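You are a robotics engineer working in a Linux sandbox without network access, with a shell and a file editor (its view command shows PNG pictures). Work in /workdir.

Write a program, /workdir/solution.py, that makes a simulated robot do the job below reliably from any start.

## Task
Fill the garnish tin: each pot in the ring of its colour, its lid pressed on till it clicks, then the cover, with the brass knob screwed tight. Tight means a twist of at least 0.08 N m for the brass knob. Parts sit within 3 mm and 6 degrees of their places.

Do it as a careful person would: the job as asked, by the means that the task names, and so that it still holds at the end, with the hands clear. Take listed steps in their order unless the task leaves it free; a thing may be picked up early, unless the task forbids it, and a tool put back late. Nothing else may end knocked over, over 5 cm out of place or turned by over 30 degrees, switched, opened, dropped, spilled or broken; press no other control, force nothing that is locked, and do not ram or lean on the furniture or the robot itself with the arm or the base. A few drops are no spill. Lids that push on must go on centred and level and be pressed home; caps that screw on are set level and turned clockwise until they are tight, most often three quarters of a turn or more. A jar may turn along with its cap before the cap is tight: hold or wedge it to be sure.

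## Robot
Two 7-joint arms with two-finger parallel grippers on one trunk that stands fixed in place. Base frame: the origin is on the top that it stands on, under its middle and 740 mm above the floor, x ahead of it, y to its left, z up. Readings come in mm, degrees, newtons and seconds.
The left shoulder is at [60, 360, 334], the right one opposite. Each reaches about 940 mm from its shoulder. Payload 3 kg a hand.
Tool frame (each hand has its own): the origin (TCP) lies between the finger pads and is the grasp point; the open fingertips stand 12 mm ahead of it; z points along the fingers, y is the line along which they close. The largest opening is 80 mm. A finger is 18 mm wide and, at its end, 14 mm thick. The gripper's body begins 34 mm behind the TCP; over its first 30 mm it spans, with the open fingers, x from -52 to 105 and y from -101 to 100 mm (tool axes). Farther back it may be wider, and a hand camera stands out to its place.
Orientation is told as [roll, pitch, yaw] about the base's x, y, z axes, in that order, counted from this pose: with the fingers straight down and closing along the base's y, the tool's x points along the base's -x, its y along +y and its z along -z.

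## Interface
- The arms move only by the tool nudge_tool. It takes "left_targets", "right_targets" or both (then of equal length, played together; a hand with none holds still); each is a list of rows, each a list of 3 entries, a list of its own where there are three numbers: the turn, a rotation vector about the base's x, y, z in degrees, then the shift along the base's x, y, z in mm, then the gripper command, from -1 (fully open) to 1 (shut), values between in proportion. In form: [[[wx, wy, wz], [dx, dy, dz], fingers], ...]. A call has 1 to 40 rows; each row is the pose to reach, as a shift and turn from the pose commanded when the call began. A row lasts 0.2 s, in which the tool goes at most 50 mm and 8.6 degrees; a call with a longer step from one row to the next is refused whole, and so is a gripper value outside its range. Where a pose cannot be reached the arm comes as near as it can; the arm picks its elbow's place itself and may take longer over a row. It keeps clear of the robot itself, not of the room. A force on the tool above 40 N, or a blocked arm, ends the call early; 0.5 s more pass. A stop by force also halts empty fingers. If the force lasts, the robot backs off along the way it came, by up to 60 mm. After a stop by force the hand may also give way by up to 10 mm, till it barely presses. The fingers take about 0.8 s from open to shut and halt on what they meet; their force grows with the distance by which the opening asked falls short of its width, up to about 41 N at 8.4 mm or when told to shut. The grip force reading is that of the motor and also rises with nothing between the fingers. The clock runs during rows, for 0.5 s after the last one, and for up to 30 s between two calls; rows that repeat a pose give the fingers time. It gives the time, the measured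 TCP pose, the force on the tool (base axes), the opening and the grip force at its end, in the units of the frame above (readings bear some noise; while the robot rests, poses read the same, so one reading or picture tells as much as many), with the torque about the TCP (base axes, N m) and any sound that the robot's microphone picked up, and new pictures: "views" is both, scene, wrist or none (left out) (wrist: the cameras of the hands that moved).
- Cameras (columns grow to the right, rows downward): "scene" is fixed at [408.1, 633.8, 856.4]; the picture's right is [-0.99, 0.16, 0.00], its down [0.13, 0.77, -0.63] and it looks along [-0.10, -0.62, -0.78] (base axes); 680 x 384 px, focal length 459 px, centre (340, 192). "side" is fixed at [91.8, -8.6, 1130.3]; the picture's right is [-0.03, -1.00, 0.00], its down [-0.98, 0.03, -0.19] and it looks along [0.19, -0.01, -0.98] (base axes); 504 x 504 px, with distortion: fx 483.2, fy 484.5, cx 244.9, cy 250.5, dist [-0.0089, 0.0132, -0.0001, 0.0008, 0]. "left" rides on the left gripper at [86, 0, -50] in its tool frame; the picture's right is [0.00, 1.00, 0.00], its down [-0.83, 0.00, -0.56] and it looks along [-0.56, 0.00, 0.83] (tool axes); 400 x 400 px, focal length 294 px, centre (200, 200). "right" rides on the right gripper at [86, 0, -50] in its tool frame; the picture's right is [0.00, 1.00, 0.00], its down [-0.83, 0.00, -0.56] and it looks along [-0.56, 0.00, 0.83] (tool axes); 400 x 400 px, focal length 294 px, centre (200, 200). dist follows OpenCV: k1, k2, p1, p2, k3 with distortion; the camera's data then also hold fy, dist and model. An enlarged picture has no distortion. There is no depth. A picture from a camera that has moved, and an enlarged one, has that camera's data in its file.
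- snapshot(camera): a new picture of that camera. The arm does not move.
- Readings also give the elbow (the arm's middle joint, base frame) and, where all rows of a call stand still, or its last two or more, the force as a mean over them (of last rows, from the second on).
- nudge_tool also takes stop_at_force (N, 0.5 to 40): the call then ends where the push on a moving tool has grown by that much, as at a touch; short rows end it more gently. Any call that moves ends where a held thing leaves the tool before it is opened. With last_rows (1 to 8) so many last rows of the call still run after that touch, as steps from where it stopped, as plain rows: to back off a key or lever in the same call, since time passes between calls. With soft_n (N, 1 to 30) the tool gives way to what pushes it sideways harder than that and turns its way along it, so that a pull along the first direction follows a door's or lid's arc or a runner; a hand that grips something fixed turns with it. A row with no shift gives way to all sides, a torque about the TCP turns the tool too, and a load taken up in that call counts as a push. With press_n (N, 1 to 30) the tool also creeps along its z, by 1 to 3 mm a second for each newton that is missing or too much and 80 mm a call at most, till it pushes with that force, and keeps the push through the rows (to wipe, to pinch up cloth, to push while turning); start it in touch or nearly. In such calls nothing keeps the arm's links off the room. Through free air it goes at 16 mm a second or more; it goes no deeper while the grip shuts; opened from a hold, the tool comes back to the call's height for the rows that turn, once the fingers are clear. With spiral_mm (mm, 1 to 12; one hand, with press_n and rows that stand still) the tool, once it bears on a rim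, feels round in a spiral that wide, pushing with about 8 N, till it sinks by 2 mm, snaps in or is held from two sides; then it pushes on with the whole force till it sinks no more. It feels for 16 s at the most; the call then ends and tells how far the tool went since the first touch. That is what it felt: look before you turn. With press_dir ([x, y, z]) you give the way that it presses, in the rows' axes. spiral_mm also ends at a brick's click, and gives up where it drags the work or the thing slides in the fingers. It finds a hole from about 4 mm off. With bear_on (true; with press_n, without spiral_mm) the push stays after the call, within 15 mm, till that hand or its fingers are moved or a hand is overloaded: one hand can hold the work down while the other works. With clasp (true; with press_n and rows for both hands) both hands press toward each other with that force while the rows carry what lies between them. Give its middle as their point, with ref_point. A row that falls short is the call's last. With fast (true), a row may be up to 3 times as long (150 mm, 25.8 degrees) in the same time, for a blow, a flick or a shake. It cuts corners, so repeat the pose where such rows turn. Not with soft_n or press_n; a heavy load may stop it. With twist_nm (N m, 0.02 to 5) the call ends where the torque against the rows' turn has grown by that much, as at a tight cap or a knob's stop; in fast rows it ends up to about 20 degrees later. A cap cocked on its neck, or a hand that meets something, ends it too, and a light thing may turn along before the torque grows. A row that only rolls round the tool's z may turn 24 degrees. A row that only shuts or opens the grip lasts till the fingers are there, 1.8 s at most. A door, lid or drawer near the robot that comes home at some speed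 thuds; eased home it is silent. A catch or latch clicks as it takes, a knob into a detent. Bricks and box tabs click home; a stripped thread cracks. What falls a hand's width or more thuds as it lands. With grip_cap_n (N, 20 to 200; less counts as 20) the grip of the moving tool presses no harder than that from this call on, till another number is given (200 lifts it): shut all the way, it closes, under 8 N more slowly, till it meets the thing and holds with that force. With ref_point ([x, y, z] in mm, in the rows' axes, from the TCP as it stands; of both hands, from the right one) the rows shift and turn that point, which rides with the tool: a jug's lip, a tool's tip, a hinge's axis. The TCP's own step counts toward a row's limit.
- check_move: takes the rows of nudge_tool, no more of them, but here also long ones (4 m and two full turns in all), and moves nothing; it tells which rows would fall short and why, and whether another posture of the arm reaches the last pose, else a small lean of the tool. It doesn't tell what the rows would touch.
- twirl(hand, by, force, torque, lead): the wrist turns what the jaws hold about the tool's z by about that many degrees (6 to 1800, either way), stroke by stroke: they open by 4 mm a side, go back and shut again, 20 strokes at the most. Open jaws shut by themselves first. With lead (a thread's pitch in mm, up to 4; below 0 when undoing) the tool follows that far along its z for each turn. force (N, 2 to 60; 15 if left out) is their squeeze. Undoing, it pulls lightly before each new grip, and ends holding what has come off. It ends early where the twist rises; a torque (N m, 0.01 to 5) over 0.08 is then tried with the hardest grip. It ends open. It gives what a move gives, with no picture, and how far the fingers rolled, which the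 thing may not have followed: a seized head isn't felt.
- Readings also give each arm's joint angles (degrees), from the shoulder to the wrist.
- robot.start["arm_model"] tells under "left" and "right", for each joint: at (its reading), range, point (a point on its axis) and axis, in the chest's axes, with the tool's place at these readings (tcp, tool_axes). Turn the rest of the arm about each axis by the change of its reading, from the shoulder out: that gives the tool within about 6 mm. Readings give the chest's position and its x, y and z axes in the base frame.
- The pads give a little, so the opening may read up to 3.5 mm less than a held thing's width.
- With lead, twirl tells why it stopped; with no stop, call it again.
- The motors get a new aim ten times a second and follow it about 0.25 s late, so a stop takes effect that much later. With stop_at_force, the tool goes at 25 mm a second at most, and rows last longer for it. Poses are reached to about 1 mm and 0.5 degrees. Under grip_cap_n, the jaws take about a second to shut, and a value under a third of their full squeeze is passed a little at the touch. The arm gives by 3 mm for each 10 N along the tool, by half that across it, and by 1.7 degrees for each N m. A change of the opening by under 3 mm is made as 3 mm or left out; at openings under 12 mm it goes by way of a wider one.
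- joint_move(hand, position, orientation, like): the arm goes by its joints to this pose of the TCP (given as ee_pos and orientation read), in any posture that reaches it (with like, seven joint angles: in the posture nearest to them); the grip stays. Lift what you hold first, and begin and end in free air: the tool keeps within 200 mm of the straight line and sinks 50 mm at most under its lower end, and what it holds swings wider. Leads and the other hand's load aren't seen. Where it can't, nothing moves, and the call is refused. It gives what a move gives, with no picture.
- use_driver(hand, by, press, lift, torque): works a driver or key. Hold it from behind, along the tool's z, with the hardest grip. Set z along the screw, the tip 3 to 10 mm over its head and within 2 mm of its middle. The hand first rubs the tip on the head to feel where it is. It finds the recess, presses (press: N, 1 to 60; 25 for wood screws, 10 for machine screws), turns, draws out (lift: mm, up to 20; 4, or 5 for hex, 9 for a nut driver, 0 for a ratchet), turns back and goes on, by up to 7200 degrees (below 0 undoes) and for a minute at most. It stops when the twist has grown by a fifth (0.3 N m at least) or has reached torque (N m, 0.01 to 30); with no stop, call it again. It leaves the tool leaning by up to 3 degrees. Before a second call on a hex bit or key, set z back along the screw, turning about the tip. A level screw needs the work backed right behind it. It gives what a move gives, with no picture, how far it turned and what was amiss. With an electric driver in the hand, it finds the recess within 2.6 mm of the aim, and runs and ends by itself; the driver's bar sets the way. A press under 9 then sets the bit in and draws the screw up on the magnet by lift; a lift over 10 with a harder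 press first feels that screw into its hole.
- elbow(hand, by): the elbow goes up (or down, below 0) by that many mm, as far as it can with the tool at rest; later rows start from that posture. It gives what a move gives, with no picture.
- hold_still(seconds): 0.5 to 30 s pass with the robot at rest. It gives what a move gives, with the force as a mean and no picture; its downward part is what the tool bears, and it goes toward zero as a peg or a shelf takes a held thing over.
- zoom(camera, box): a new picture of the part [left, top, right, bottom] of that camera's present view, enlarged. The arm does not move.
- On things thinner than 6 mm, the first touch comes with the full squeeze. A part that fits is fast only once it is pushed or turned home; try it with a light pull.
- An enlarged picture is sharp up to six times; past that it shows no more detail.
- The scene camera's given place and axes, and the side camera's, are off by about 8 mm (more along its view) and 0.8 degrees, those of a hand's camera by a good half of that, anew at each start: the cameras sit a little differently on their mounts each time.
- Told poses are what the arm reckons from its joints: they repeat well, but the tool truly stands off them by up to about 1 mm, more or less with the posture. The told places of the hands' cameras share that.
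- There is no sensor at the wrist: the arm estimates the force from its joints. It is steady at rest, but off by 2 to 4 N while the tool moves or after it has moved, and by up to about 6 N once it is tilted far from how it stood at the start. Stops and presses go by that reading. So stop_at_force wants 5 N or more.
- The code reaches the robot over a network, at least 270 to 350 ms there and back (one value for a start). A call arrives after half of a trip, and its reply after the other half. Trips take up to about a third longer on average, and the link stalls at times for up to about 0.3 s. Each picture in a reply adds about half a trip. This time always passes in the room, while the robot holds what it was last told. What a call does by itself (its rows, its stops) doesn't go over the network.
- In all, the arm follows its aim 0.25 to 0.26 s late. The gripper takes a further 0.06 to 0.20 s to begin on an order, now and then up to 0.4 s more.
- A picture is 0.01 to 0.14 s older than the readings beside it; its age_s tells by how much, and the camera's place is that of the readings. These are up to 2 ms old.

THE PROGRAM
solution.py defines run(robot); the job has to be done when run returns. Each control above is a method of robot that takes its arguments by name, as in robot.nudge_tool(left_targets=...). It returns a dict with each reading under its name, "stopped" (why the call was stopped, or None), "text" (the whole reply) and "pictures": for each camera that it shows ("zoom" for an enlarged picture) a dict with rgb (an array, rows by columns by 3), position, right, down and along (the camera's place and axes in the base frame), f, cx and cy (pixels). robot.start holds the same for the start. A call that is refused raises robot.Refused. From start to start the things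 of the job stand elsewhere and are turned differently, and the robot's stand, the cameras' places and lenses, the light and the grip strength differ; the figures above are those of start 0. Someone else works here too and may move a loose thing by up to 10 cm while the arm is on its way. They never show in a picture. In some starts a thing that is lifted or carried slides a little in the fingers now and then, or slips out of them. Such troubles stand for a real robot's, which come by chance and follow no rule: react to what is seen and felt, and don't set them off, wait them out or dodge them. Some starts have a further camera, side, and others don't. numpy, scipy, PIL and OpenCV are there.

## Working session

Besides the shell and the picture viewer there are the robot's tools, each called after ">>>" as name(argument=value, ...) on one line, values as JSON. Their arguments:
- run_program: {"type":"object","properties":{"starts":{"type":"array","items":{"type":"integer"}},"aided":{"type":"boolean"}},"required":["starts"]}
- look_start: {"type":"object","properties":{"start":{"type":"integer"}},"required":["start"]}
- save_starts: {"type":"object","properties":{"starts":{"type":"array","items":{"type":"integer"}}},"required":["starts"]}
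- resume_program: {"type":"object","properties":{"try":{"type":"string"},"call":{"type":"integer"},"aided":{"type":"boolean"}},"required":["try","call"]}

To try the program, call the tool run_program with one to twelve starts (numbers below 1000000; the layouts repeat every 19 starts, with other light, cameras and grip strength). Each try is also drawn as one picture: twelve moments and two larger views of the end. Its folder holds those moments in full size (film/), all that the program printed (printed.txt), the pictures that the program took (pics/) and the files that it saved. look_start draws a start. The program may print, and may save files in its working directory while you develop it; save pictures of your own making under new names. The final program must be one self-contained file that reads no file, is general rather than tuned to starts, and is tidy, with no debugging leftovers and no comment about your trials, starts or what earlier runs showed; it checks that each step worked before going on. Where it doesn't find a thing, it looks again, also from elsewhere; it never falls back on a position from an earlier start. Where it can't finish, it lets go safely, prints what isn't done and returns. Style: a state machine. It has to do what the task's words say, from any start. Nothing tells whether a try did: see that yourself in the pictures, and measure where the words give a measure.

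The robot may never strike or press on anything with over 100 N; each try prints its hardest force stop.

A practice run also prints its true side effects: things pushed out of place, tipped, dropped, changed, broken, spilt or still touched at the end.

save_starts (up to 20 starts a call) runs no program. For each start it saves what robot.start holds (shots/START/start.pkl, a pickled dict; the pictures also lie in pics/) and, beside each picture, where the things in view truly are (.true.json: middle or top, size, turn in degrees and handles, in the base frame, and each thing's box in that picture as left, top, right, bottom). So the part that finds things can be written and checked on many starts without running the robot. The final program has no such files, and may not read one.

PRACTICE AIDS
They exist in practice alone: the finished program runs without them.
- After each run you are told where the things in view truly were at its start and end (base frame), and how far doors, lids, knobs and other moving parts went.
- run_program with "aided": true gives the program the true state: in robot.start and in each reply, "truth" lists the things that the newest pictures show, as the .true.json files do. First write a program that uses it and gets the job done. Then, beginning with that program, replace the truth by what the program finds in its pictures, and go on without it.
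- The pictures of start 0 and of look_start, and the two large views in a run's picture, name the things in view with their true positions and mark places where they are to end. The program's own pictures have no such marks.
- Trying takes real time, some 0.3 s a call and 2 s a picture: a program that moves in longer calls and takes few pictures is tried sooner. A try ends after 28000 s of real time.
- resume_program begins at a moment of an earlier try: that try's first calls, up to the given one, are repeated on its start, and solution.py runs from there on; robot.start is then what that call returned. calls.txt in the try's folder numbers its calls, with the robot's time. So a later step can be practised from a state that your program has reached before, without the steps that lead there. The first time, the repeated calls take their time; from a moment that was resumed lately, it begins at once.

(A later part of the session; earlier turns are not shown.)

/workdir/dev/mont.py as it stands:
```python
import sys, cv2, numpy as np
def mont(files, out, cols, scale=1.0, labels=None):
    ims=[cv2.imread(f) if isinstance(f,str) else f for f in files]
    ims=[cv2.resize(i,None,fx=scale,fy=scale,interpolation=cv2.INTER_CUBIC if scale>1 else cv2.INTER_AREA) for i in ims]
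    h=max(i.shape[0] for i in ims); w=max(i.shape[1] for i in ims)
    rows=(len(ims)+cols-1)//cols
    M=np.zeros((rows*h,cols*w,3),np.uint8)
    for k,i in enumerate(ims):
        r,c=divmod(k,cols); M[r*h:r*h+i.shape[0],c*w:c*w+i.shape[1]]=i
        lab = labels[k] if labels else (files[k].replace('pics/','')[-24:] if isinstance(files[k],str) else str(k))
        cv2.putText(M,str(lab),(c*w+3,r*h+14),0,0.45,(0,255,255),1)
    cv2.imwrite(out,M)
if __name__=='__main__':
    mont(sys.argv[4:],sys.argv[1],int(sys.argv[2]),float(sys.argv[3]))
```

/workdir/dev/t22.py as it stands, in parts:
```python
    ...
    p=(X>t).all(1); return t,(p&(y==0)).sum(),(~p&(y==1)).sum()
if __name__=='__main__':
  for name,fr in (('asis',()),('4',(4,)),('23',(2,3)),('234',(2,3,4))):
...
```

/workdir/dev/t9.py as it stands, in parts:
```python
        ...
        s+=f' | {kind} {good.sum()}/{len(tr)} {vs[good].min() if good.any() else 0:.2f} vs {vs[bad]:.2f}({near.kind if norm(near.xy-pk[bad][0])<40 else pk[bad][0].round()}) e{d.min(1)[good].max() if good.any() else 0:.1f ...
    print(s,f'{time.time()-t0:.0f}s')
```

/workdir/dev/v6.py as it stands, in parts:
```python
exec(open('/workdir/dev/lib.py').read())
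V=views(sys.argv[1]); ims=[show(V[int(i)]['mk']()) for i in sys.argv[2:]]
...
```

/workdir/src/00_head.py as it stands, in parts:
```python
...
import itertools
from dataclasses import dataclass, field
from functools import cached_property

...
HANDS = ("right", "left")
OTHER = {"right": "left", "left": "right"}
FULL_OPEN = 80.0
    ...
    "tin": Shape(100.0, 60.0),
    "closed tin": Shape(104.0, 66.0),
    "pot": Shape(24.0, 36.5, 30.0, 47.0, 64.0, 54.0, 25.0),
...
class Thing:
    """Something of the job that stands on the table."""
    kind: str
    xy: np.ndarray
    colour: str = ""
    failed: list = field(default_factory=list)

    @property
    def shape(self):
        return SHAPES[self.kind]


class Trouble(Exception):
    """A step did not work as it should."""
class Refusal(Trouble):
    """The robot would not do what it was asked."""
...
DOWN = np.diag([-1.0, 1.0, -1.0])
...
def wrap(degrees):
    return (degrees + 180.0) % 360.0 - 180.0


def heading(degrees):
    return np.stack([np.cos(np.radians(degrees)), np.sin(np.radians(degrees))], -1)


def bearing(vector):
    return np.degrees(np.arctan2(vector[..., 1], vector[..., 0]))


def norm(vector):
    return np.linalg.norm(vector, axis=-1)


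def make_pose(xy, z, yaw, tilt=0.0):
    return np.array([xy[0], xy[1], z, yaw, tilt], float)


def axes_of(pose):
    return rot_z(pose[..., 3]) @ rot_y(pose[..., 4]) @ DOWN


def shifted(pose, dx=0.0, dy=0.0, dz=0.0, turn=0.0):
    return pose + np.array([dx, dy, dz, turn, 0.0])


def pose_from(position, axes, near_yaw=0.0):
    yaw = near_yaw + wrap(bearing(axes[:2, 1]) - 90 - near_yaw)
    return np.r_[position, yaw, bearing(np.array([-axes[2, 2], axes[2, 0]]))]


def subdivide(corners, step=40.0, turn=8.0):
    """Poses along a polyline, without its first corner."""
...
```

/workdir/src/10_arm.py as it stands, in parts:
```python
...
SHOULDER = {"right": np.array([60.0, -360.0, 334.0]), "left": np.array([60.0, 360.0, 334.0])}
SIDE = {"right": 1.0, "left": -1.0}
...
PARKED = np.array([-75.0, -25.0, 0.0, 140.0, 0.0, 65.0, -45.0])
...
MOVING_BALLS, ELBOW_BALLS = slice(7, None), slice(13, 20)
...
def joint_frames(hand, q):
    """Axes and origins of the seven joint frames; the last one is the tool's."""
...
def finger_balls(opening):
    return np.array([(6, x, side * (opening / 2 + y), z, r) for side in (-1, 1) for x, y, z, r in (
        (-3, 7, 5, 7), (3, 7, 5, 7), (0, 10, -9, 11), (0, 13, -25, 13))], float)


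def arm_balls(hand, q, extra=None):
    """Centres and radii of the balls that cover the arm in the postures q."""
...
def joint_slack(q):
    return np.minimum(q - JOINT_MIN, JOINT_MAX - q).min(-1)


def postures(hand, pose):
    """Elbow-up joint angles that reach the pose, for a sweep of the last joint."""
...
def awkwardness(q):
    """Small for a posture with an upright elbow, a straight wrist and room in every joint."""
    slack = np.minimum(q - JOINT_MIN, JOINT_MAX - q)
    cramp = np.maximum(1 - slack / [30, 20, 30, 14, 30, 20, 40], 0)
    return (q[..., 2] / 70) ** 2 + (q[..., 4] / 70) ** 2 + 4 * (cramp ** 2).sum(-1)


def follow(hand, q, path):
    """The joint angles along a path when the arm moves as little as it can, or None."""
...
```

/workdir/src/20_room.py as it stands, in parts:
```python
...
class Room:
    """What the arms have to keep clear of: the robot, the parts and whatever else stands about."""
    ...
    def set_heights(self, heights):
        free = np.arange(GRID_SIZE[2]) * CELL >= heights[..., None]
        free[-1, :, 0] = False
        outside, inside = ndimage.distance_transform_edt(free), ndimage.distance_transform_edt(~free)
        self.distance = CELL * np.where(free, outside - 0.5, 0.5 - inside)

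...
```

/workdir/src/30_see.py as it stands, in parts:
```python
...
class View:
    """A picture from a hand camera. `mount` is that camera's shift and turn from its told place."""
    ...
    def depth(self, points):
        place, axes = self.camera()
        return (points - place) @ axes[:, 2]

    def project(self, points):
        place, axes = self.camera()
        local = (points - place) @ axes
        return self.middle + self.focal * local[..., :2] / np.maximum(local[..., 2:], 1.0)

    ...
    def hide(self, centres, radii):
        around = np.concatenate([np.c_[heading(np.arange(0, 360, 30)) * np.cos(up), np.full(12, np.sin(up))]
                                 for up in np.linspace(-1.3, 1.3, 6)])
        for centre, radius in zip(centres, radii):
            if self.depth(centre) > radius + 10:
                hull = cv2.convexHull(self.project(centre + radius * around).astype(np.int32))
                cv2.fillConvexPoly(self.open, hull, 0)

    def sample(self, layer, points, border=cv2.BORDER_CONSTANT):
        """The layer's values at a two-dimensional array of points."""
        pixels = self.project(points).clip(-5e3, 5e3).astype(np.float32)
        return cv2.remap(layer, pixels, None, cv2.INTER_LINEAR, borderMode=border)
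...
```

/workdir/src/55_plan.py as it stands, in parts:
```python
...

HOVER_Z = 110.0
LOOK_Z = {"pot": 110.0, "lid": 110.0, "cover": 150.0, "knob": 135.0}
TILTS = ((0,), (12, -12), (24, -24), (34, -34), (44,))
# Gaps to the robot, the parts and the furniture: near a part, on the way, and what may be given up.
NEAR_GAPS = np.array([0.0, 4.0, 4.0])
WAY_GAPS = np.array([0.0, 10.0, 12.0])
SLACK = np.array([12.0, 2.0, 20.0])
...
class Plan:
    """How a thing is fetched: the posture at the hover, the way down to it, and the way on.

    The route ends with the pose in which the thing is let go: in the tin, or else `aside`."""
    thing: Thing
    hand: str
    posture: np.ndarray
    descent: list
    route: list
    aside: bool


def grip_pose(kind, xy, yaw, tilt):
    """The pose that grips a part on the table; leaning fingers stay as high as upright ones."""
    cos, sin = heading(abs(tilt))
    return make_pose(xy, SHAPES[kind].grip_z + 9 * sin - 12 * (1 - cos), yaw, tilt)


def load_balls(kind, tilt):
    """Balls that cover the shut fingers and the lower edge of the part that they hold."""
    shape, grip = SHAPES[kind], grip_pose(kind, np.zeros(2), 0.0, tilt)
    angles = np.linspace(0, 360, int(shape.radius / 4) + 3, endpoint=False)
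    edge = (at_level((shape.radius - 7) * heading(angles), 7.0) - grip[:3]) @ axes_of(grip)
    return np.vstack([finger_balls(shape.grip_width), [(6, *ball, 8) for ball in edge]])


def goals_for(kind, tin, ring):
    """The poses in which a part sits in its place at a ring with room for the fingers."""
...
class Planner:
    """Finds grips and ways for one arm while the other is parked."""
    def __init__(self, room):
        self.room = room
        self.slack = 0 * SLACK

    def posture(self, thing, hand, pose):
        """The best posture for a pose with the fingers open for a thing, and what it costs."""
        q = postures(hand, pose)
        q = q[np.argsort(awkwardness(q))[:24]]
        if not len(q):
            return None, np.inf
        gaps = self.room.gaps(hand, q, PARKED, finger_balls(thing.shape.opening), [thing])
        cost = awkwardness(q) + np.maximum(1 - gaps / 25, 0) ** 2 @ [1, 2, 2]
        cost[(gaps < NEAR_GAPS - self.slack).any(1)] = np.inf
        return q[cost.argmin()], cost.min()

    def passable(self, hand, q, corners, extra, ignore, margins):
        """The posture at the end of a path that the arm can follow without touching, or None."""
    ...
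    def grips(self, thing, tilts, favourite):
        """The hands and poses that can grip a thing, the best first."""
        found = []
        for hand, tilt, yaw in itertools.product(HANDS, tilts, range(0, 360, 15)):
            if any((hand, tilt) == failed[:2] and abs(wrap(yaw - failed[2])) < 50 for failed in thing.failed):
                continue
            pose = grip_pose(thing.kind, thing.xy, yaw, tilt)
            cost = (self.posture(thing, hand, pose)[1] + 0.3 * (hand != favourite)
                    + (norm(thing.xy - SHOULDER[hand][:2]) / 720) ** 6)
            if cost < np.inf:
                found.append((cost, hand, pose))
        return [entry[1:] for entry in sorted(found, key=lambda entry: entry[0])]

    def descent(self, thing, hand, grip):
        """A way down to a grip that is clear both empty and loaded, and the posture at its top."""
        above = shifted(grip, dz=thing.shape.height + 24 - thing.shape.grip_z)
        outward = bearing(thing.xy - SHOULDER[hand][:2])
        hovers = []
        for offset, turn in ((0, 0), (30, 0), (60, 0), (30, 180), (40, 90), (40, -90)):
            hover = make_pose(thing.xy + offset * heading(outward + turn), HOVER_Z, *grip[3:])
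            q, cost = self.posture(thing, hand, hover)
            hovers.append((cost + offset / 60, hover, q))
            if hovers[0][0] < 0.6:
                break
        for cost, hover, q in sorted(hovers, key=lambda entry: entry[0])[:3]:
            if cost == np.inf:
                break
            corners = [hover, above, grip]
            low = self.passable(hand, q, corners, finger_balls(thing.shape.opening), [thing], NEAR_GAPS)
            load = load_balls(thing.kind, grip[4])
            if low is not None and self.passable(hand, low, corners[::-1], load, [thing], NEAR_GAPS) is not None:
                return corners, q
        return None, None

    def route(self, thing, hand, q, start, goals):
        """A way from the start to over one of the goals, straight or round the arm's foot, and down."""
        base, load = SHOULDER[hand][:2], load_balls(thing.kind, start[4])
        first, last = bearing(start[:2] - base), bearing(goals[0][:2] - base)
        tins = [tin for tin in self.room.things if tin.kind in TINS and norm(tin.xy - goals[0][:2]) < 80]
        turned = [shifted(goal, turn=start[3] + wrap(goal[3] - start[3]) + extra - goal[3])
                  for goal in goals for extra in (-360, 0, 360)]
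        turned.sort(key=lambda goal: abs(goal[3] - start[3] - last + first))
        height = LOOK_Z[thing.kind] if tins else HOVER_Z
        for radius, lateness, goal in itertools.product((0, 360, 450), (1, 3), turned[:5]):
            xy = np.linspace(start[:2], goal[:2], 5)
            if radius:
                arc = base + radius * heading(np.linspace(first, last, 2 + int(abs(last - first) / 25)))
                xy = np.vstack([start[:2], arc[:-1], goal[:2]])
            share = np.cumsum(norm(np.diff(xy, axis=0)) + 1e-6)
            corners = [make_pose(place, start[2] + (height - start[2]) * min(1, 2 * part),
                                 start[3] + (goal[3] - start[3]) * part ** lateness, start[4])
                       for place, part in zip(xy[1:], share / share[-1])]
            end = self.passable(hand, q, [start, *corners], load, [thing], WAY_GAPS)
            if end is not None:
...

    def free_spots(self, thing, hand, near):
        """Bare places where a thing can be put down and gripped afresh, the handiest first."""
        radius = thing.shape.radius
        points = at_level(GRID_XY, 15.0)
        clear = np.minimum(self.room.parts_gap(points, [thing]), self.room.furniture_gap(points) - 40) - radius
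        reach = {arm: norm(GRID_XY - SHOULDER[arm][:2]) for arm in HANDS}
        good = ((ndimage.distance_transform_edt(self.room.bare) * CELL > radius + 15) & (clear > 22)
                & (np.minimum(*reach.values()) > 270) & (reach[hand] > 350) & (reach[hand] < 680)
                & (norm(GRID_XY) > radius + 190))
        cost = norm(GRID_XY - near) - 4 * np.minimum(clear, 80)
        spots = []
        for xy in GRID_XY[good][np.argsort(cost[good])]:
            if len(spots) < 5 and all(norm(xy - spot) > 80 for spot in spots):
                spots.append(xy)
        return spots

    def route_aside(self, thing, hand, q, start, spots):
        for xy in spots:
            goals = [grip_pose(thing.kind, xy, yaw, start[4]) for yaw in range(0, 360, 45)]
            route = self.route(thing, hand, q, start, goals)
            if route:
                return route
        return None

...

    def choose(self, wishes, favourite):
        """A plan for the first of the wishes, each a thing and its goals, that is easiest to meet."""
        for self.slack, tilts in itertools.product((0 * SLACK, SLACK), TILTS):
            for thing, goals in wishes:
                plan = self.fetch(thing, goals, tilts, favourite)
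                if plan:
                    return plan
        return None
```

```bash
cd /workdir; cp -r src /tmp/src_before_018; python3 - <<'EOF'
import re
p='src/00_head.py'; s=open(p).read()
s=s.replace('from dataclasses import dataclass, field\n','from dataclasses import dataclass\n').replace('''    colour: str = ""
    failed: list = field(default_factory=list)
''','''    colour: str = ""
''')
open(p,'w').write(s)

p='src/30_see.py'; s=open(p).read()
s=s.replace('''            if self.depth(centre) > radius + 10:
                hull = cv2.convexHull(self.project(centre + radius * around).astype(np.int32))
                cv2.fillConvexPoly(self.open, hull, 0)
''','''            if self.depth(centre) > radius + 10:
                self.hide_hull(centre + radius * around)

    def hide_hull(self, points):
        cv2.fillConvexPoly(self.open, cv2.convexHull(self.project(points).astype(np.int32)), 0)
        vars(self).pop("edges", None)
''')
open(p,'w').write(s)
EOF
cat > src/50_drive.py <<'EOF'

# ---------------------------------------------------------------------------- moving the arms

class Arms:
    """The robot's controls, in poses and postures, with its latest readings."""

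    def __init__(self, robot, room):
        self.robot, self.room = robot, room
        self.reading = robot.start
        self.asked = {hand: FULL_OPEN for hand in HANDS}
        self.mount = {hand: np.zeros(6) for hand in HANDS}
        self.clicked = False
        self.random = np.random.default_rng(0)

    def call(self, control, **arguments):
        try:
            reply = getattr(self.robot, control)(**arguments)
        except self.robot.Refused as refusal:
            raise Refusal(f"{control} was refused: {refusal}") from refusal
        if "left_ee_pos" in reply:
            self.reading = reply
        self.clicked |= any(line.startswith("heard") and ("snap" in line or "click" in line)
                            for line in reply["text"].splitlines())
        return reply

    def read(self, hand, name):
        return np.array(self.reading[f"{hand}_{name}"], float)

    def joints(self, hand):
        return self.read(hand, "joint angles")

    def axes(self, hand):
        turn = Rotation.from_euler("xyz", self.read(hand, "orientation"), degrees=True)
        return turn.as_matrix() @ DOWN

    def pose(self, hand, near_yaw=None):
        """The measured pose; unless told otherwise, its yaw counts the wrist's full turns too."""
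        if near_yaw is None:
            near_yaw = SIDE[hand] * self.joints(hand) @ [1, 0, 1, 0, -1, 0, -1]
        return pose_from(self.read(hand, "ee_pos"), self.axes(hand), near_yaw)

    def look(self, hand):
        picture = self.call("snapshot", camera=hand)["pictures"][hand]
        joints = {arm: self.joints(arm) for arm in HANDS}
        return View(picture, hand, self.mount[hand], joints, self.read(hand, "opening"))

    # Straight moves

    def rows(self, hand, turns, shifts):
        fingers = 1 - 2 * self.asked[hand] / FULL_OPEN
        return {f"{hand}_targets": [[w.tolist(), d.tolist(), fingers] for w, d in zip(turns, shifts)]}

    def rows_to(self, hand, path):
        turns = Rotation.from_matrix(axes_of(path) @ self.axes(hand).T).as_rotvec(degrees=True)
        return self.rows(hand, turns, path[:, :3] - self.read(hand, "ee_pos"))

    def can_follow(self, hand, corners):
        path = subdivide([self.pose(hand, corners[0][3]), *corners], 120.0, 30.0)
        path = path[np.linspace(0, len(path) - 1, min(len(path), 40)).round().astype(int)]
        return "fall short" not in self.call("check_move", **self.rows_to(hand, path))["text"]

    def nudge(self, hand, *corners, step=40.0, turn=7.5, rest=0, **options):
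        """Go through the poses in straight lines; gives the last reply."""
        path = subdivide([self.pose(hand, corners[0][3]), *corners], step, turn)
        path = np.vstack([path] + [path[-1]] * rest)
        for rows in np.array_split(path, int(np.ceil(len(path) / (40 if options else 20)))):
            reply = self.call("nudge_tool", **self.rows_to(hand, rows), **options)
            if reply["stopped"] or norm(self.read(hand, "ee_pos") - rows[-1, :3]) > 5:
                break
        return reply

    def move(self, hand, *corners, **options):
        """Go through the poses in free air and make sure of arriving."""
        reply = self.nudge(hand, *corners, rest=1, **options)
        miss = self.pose(hand, corners[-1][3]) - corners[-1]
        if reply["stopped"] or norm(miss[:3]) > 2.5 or norm(miss[3:]) > 2.5:
            raise Trouble(f"the {hand} hand did not arrive ({reply['stopped'] or 'out of reach'})")

    def lift(self, hand, dz=0.0, rest=1, **options):
        """Go straight up by dz, then stay for some rows; gives the reply."""
        count = int(dz // 25) + 1
        shifts = np.outer(np.minimum(np.arange(1, count + rest + 1) / count, 1), [0.0, 0.0, dz])
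        return self.call("nudge_tool", **self.rows(hand, 0 * shifts, shifts), **options)

    def rise(self, hand, z):
        if self.pose(hand)[2] < z - 3:
            self.lift(hand, z - self.pose(hand)[2])

    def set_fingers(self, hand, opening, **options):
        self.asked[hand] = opening
        self.lift(hand, rest=3, **options)
        return float(self.read(hand, "opening"))

    def feel_toward(self, hand, pose, force=6):
        """Go to the pose gently, but stop at a touch; gives how far above the pose the hand ends."""
        height = np.inf
        for _ in range(4):
            stopped = self.nudge(hand, pose, step=4.0, rest=1, stop_at_force=force)["stopped"]
            before, height = height, self.pose(hand)[2] - pose[2]
            if not stopped or before - height < 0.6:
                break
        return height

    def touch_down(self, hand, pose, lead=7.0):
        """Lower the load until it bears; gives how far above the pose that is."""
        if self.pose(hand)[2] > pose[2] + lead + 2:
            self.move(hand, shifted(pose, dz=lead), step=15.0)
        height = np.inf
        for _ in range(3):
            reply = self.nudge(hand, shifted(pose, dz=-4.0), step=2.0, stop_at_force=6)
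            before, height = height, self.pose(hand)[2] - pose[2]
            if not reply["stopped"] or height < 2.0 or before - height < 0.6:
                break
        return height

    def press(self, hand, force, **options):
        """Push along the fingers, then take the push off again."""
        self.lift(hand, rest=8, press_n=force, **options)
        self.ease(hand)

    def ease(self, hand):
        push = self.read(hand, "ft_force")[2]
        if push > 4:
            self.lift(hand, 0.3 * (push - 2))

    # Moves by the joints

    def gaps(self, hand, q):
        return self.room.gaps(hand, np.atleast_2d(q), self.joints(OTHER[hand]), finger_balls(self.asked[hand]))

    def swing_is_clear(self, hand, a, b, least):
        q = np.linspace(a, b, 3 + int(abs(b - a).max() / 4))
        tool = joint_frames(hand, q)[1][:, 6]
        stray = norm(tool - np.linspace(tool[0], tool[-1], len(q))).max()
        if stray > 160 or tool[:, 2].min() < tool[[0, -1], 2].min() - 30:
            return False
        centres, radii = arm_balls(hand, q, finger_balls(self.asked[hand]))
        lowest = (centres[..., 2] - radii)[:, MOVING_BALLS].min(1)
        if lowest.min() < min(lowest[0] - 8, 85):
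            return False
        from_ends = np.minimum(abs(q - a).max(1), abs(q - b).max(1))
        return (self.gaps(hand, q) > np.minimum(least + 0.5 * from_ends[:, None], (3.0, 25.0, 25.0))).all()

    def ways(self, hand, start, goal):
        """Chains of postures from start to goal along which the arm touches nothing."""
        least = self.gaps(hand, np.array([start, goal])).min(0) - 2

        def clear(a, b):
            return self.swing_is_clear(hand, a, b, least)

        def stopovers(a, b, count):
            share = self.random.uniform(0.1, 0.9, (count, 1))
            lift = self.random.uniform(0, 1, (count, 1)) * [0, -40, 0, -10, 0, 35, 0]
            q = a + share * (b - a) + lift + self.random.normal(0, 12, (count, 7))
            q = q[joint_slack(q) > 6]
            return q[np.argsort(norm(q - a) + norm(q - b))]

        if clear(start, goal):
            yield [goal]
        for via in stopovers(start, goal, 60):
            if clear(start, via) and clear(via, goal):
                yield [via, goal]
        middle = (start + goal) / 2
        firsts = list(itertools.islice((q for q in stopovers(start, middle, 120) if clear(start, q)), 10))
        lasts = list(itertools.islice((q for q in stopovers(middle, goal, 120) if clear(q, goal)), 10))
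        for first, last in itertools.product(firsts, lasts):
            if clear(first, last):
                yield [first, last, goal]

    def swing(self, hand, goal):
        """Go to a posture round whatever is in the way; tells whether the arm got there."""
        for attempt in range(3):
            way = next(itertools.islice(self.ways(hand, self.joints(hand), goal), attempt, None), None)
            try:
                for q in way or ():
                    axes, origins = joint_frames(hand, q)
                    angles = Rotation.from_matrix(axes[6] @ DOWN).as_euler("xyz", degrees=True)
                    reply = self.call("joint_move", hand=hand, position=origins[6].tolist(),
                                      orientation=angles.tolist(), like=q.tolist())
                    if reply["stopped"]:
                        raise Trouble(f"the {hand} arm was stopped on its way ({reply['stopped']})")
                return way is not None
            except Refusal:
                continue
        return False

    def park(self, hand):
        """Fold the arm away to its side; from a cramped place it first rises."""
        for _ in range(3):
            if abs(self.joints(hand) - PARKED).max() < 12 or self.swing(hand, PARKED):
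                return
            self.lift(hand, 60.0)
        raise Trouble(f"the {hand} arm found no way to its resting place")

    def reach(self, hand, pose):
        """Bring the empty hand to the pose in its easiest posture; tells whether that could be done."""
        q = postures(hand, pose)
        if len(q):
            q = q[(self.gaps(hand, q) > (3.0, 15.0, 15.0)).all(1)]
        return len(q) > 0 and self.swing(hand, q[awkwardness(q).argmin()])

EOF
python3 - <<'EOF'
p='/workdir/src/55_plan.py'; s=open(p).read()
s=s.replace('''HOVER_Z = 110.0
''','''HOVER_Z = 110.0
CARRY_CLEARANCE = 48.0
''')
s=s.replace('''TILTS = ((0,), (12, -12), (24, -24), (34, -34), (44,))''','''TILTS = ((0,), (12, -12), (24, -24), (34, -34), (44,), (54,))''')
s=s.replace('''    The route ends with the pose in which the thing is let go: in the tin, or else `aside`."""''','''    The route leads from over the grip to the pose in which the thing is let go: in the tin,
    or else `aside`."""''')
s=s.replace('''        self.slack = 0 * SLACK

''','''        self.slack = 0 * SLACK
        self.failures = []

    def rule_out(self, plan):
        """Do not try this grip, or one much like it, again."""
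        self.failures.append((plan.hand, plan.descent[-1]))

    def ruled_out(self, hand, grip):
        return any(hand == arm and grip[4] == pose[4] and norm(grip[:2] - pose[:2]) < 10
                   and abs(wrap(grip[3] - pose[3])) < 40 for arm, pose in self.failures)

''',1)
s=s.replace('''            if any((hand, tilt) == failed[:2] and abs(wrap(yaw - failed[2])) < 50 for failed in thing.failed):
                continue
            pose = grip_pose(thing.kind, thing.xy, yaw, tilt)
''','''            pose = grip_pose(thing.kind, thing.xy, yaw, tilt)
            if self.ruled_out(hand, pose):
                continue
''')
a=s.index('    def descent('); b=s.index('    def free_spots(')
s=s[:a]+'''    def descent(self, thing, hand, grip):
        """A clear way down to a grip, and the postures at its top and at its end."""
        above = shifted(grip, dz=thing.shape.height + 24 - thing.shape.grip_z)
        outward = bearing(thing.xy - SHOULDER[hand][:2])
        hovers = []
        for offset, turn in ((0, 0), (30, 0), (60, 0), (30, 180), (40, 90), (40, -90)):
            hover = make_pose(thing.xy + offset * heading(outward + turn), HOVER_Z, *grip[3:])
            q, cost = self.posture(thing, hand, hover)
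            hovers.append((cost + offset / 60, hover, q))
            if hovers[0][0] < 0.6:
                break
        for cost, hover, q in sorted(hovers, key=lambda entry: entry[0])[:3]:
            if cost == np.inf:
                break
            corners = [hover, above, grip]
            low = self.passable(hand, q, corners, finger_balls(thing.shape.opening), [thing], NEAR_GAPS)
            if low is not None:
                return corners, q, low
        return None, None, None

    def route(self, thing, hand, q, descent, goals):
        """A way from the grip to one of the goals, straight or round the arm's foot, and low if it can be."""
        hover, above, grip = descent
        load = load_balls(thing.kind, grip[4])
        for z in (grip[2] + CARRY_CLEARANCE, HOVER_Z):
            start = above + (hover - above) * (z - above[2]) / (hover[2] - above[2])
            lifted = self.passable(hand, q, [grip, above, start], load, [thing], NEAR_GAPS)
            if lifted is None:
                break
            for corners, goal, tins in self.courses(thing, hand, start, goals):
                end = self.passable(hand, lifted, corners, load, [thing], WAY_GAPS)
                if end is not None:
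                    end = self.passable(hand, end, [corners[-1], goal], load, [thing, *tins], NEAR_GAPS)
                if end is not None and joint_slack(end) > 6:
                    return [above, *corners, goal]
        return None

    def courses(self, thing, hand, start, goals):
        """Lines from the start to over a goal, which climb only to get over the tin."""
        base, tin = SHOULDER[hand][:2], self.room.things[0]
        first, last = bearing(start[:2] - base), bearing(goals[0][:2] - base)
        tins = [tin] if norm(tin.xy - goals[0][:2]) < 80 else []
        turned = [shifted(goal, turn=start[3] + wrap(goal[3] - start[3]) + extra - goal[3])
                  for goal in goals for extra in (-360, 0, 360)]
        turned.sort(key=lambda goal: abs(goal[3] - start[3] - last + first))
        for radius, lateness, goal in itertools.product((0, 360, 450), (1, 3), turned[:5]):
            arc = base + radius * heading(np.linspace(first, last, 2 + int(abs(last - first) / 25)))
            bends = [make_pose(xy, start[2], *start[3:]) for xy in [*arc[:-1 if radius else 0], goal[:2]]]
            corners = np.vstack([start, subdivide([start, *bends], 30.0)])
            share = np.cumsum(norm(np.diff(corners[:, :2], axis=0)) + 1e-6)
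            to_tin = norm(corners[1:, :2] - tin.xy) - tin.shape.radius - thing.shape.radius
            corners[1:, 2] = np.interp(to_tin, [20, 70], [LOOK_Z[thing.kind], start[2]])
            corners[1:, 3] += (goal[3] - start[3]) * (share / share[-1]) ** lateness
            yield list(corners), goal, tins

'''+s[b:]
a=s.index('    def route_aside('); b=s.index('    def choose(')
s=s[:a]+'''    def route_aside(self, thing, hand, q, descent, spots):
        for xy in spots:
            goals = [grip_pose(thing.kind, xy, yaw, descent[-1][4]) for yaw in range(0, 360, 45)]
            route = self.route(thing, hand, q, descent, goals)
            if route:
                return route
        return None

    def handy_spots(self, thing, hand, goals):
        """The free spots from which an upright hand can take the thing on to the goals."""
        origin, spots = thing.xy, []
        for thing.xy in self.free_spots(thing, hand, origin):
            if len(spots) < 3 and self.fetch(thing, goals, (0,), hand):
                spots.append(thing.xy)
        thing.xy = origin
        return spots

    def fetch(self, thing, goals, tilts, favourite):
        """A plan to take a thing to one of the goals; with leaning fingers, to a free spot instead."""
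        spots, tries = {}, dict.fromkeys(HANDS, 0)
        for hand, grip in self.grips(thing, tilts, favourite):
            tries[hand] += 1
            corners, high, low = self.descent(thing, hand, grip) if tries[hand] <= 8 else (None,) * 3
            if corners is None:
                continue
            aside = grip[4] != 0
            if aside and hand not in spots:
                spots[hand] = self.handy_spots(thing, hand, goals)
            route = (self.route_aside(thing, hand, low, corners, spots[hand]) if aside
                     else self.route(thing, hand, low, corners, goals))
            if route:
                return Plan(thing, hand, high, corners, route, aside)
        return None

'''+s[b:]
open(p,'w').write(s)
EOF
cat > dev/t14.py <<'EOF'
exec(open('/workdir/dev/lib.py').read())
W=pickle.load(open('/workdir/dev/worlds.pkl','rb'))
class Fake(Arms):
    def __init__(s,room): s.room=room; s.asked={h:60. for h in HANDS}; s.random=np.random.default_rng(0)
    def joints(s,h): return PARKED
def sim(name,tin,F,rings,H,b):
    room=Room(); room.set_heights(H); room.bare=b; tt=Thing('tin',tin[:2]); room.things=[tt]+[Thing(*f) for f in F]; P=Planner(room); hand='right'; out=name+':'; t0=time.time(); nl=0
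    A=Fake(room); at=PARKED
    for kind in ('pot','lid','cover','knob'):
        while True:
            L=[t for t in room.things if t.kind==kind]
            if not L: break
            ring=lambda t: rings.index(t.colour) if kind=='pot' else nl if kind=='lid' else 0
            L.sort(key=lambda t:norm(t.xy-[400,-300*SIDE[hand]]))
            M=[t for t in L if kind=='pot' and ring(t)==0]
            p=P.choose([(t,goals_for(kind,tin,0)) for t in M],hand) or P.choose([(t,goals_for(kind,tin,ring(t))) for t in L],hand)
            if p is None: out+=f' FAIL {kind} '+' '.join(f'{t.xy.round()}r{ring(t)}' for t in L); [room.things.remove(t) for t in L]; break
            if p.hand!=hand:
                if abs(at-PARKED).max()>1 and next(A.ways(hand,at,PARKED),None) is None: out+=' NOPARK'
                at=PARKED
            hand=p.hand; A.asked[hand]=p.thing.shape.opening
            w=next(A.ways(hand,at,p.posture),None)
            if w is None: out+=f' NOWAY{p.thing.xy.round()}'; P.rule_out(p); continue
            at=follow(hand,p.posture,subdivide(p.descent+p.route+[np.r_[p.route[-1][:2],max(110,p.route[-2][2]),p.route[-1][3:]]],25,10))
            if at is None: out+=' NOFOLLOW'; at=PARKED
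            else: at=at[-1]
            if os.environ.get("V"): print(kind,p.thing.xy,p.thing.colour,p.hand,p.descent[-1],p.route[-1],P.slack,round(time.time()-t0,1),flush=True)
            hi='^'*int(p.route[1][2]>100)+'v'*(len(w)-1)
            if not p.aside:
                out+=' '+hand[0]+('*' if P.slack.any() else '')+hi; room.things.remove(p.thing); nl+=kind=='lid'
            else: out+=f" [{kind} {p.thing.xy.round()} {hand[0]} t{p.descent[-1][4]:.0f}{'*' if P.slack.any() else ''}{hi}]"; p.thing.xy=p.route[-1][:2]; p.thing.tries=getattr(p.thing,'tries',0)+1
            if getattr(p.thing,'tries',0)>2: out+=' LOOP'; room.things.remove(p.thing)
        if kind=='cover': tt.kind='closed tin'
    print(out,f'{time.time()-t0:.0f}s',flush=True)
if __name__=='__main__':
    for i,(name,w) in enumerate(W.items()):
        if len(sys.argv)<2 or name[5:] in sys.argv[1:] or sys.argv[1]==f'half{i%2}': sim(name,*w)
EOF
export OMP_NUM_THREADS=1 OPENBLAS_NUM_THREADS=1; (timeout 560 python3 dev/t14.py half0 > /tmp/h0.txt 2>&1 &  timeout 560 python3 dev/t14.py half1 > /tmp/h1.txt 2>&1; wait); cat /tmp/h0.txt /tmp/h1.txt
```

```text
start13: rv lvv rv r rv rv lv rv lv rv [lid [ 237. -308.] l t-12v] lv [lid [211. 331.] r t-12vv] r [lid [ 71. -78.] l t-24v] l [lid [ 69. 210.] l t44v] l l rv 16s
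start20: [pot [ 191. -280.] l t-12v] l l rv lv rv r^v lvv rv lv rv lv [lid [155. 240.] r t-12v] r [lid [247. 328.] r t24] rv [lid [225. 453.] l t34v] lv lv rv 81s
start22: [pot [  43. -144.] l t-12v] l rv rv r lvv rv rv r r lv rv [lid [190. 278.] r t-12] r [lid [112. -61.] l t-24v] l [lid [188. 425.] l t54^v] lv rvv r 15s
start24: lv l rv rv rv [pot [ 270. -371.] l t-12vv] l [pot [ 225. -455.] r t34v] rv lv rv lv rv r [lid [ 218. -286.] l t-12v] l [lid [ 340. -497.] r t12v] r r r 14s
start26: [pot [ 217. -337.] l t-12vv] lv l rv r^v rv lv [pot [ 288. -394.] l t-12] lv rv r lv rv lv [lid [177. 292.] r t44*v] rv [lid [   0. -215.] r t44*v] rv r rv 20s
start28: [pot [ 208. -338.] r t44v] rv lvv l rv rv [pot [ 449. -369.] r t-12v] r^ [pot [ 648. -274.] r t-24v] r lv rv lv rv lv rv [lid [114.  45.] r t-12v] rv lv rv 63s
start30: [pot [ 646. -288.] r t-12v] r lvv rv r rv lv rv lv rv lv rv lv [lid [182. 250.] r t-12v] r [lid [ 263. -370.] l t-12vv] lv lv rv 24s
start33: NOWAY[ 94. -28.] NOWAY[ 94. -28.] NOWAY[ 94. -28.] [pot [ 94. -28.] r t54v] r^v r r rv r^v rv [pot [ 283. -372.] l t-12vv] lv rv lvv l l l [lid [56. 98.] r t-24v] r NOFOLLOW [lid [147. 262.] r t-24*v] rv r r 67s
start35: rv lvv lv l [pot [ 146. -221.] l t-12] l [pot [ 218. -312.] l t-12] l [pot [ 447. -372.] r t-12v] r lv rv r [lid [ 82. -97.] l t-12v] l [lid [215. 297.] r t-12vv] rv [lid [ 236. -405.] r t34] rv [lid [ 72. 224.] r t54v] rv lv l 20s
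start37: lv rv r^v r rvv lvv [pot [ 298. -382.] l t-12] lv rv r lv [lid [ 405. -369.] r t12v] lvv [lid [101. 224.] r t-24v] rv [lid [76. 86.] r t-24] r [lid [  11. -179.] r t34^v] r r r 28s
start19: [pot [ 201. -332.] r t54v] rv r lv l rv r [pot [  71. -230.] l t-24*v] lv rv r lv rv r [lid [223. 326.] r t-12] r [lid [ 246. -427.] l t-24vv] lv rvv r 56s
start21: [pot [ 110. -477.] r t54*v] rv r rv r [pot [ 344. -533.] r t-12] r [pot [ 304. -442.] l t-24vv] l NOFOLLOW [pot [ 395. -444.] l t34v] lv rv r lv l [lid [  38. -162.] l t12vv] lv [lid [ 256. -560.] r t12v] r [lid [ 219. -434.] r t34v] r r r 367s
start23: r^v r rv rv lv rv rv lv rv lv rv [lid [140.  -7.] r t-12v] r [lid [ 39. 188.] r t24] r [lid [ 150. -253.] r t54v] rv lv l 10s
start25: lv lv rv r r rv [pot [ 244. -330.] l t-12v] lv rv lv rv lv l [lid [221. 320.] r t-12v] rv [lid [ 114. -209.] l t-12v] l [cover [416. 369.] l t12] lv rv 11s
start27: r^v r rv rv lv rv [pot [ 270. -360.] l t-12vv] lv rv lv rv lv l l [lid [254. 398.] r t24v] rv r NOFOLLOW [knob [348. -85.] r t-12^] rv 11s
start29: rv lvv l rv r [pot [ 227. -353.] l t-12vv] lv [pot [ 115. -233.] l t-34vv] lv rv lv NOPARK rv lv rv lv lv lv [knob [ 216. -436.] r t34v] r 15s
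start31: lv rv l^v l rv lv [pot [ 268. -374.] l t-12v] l^v l l [lid [234. 328.] r t-12v] lv [lid [189. 245.] r t-12vv] r [lid [120.  -1.] r t-12] r [lid [192. 473.] l t34^v] lv [lid [ 99. 216.] l t44v] lv l [knob [ 659. -139.] r t-24vv] r 82s
```

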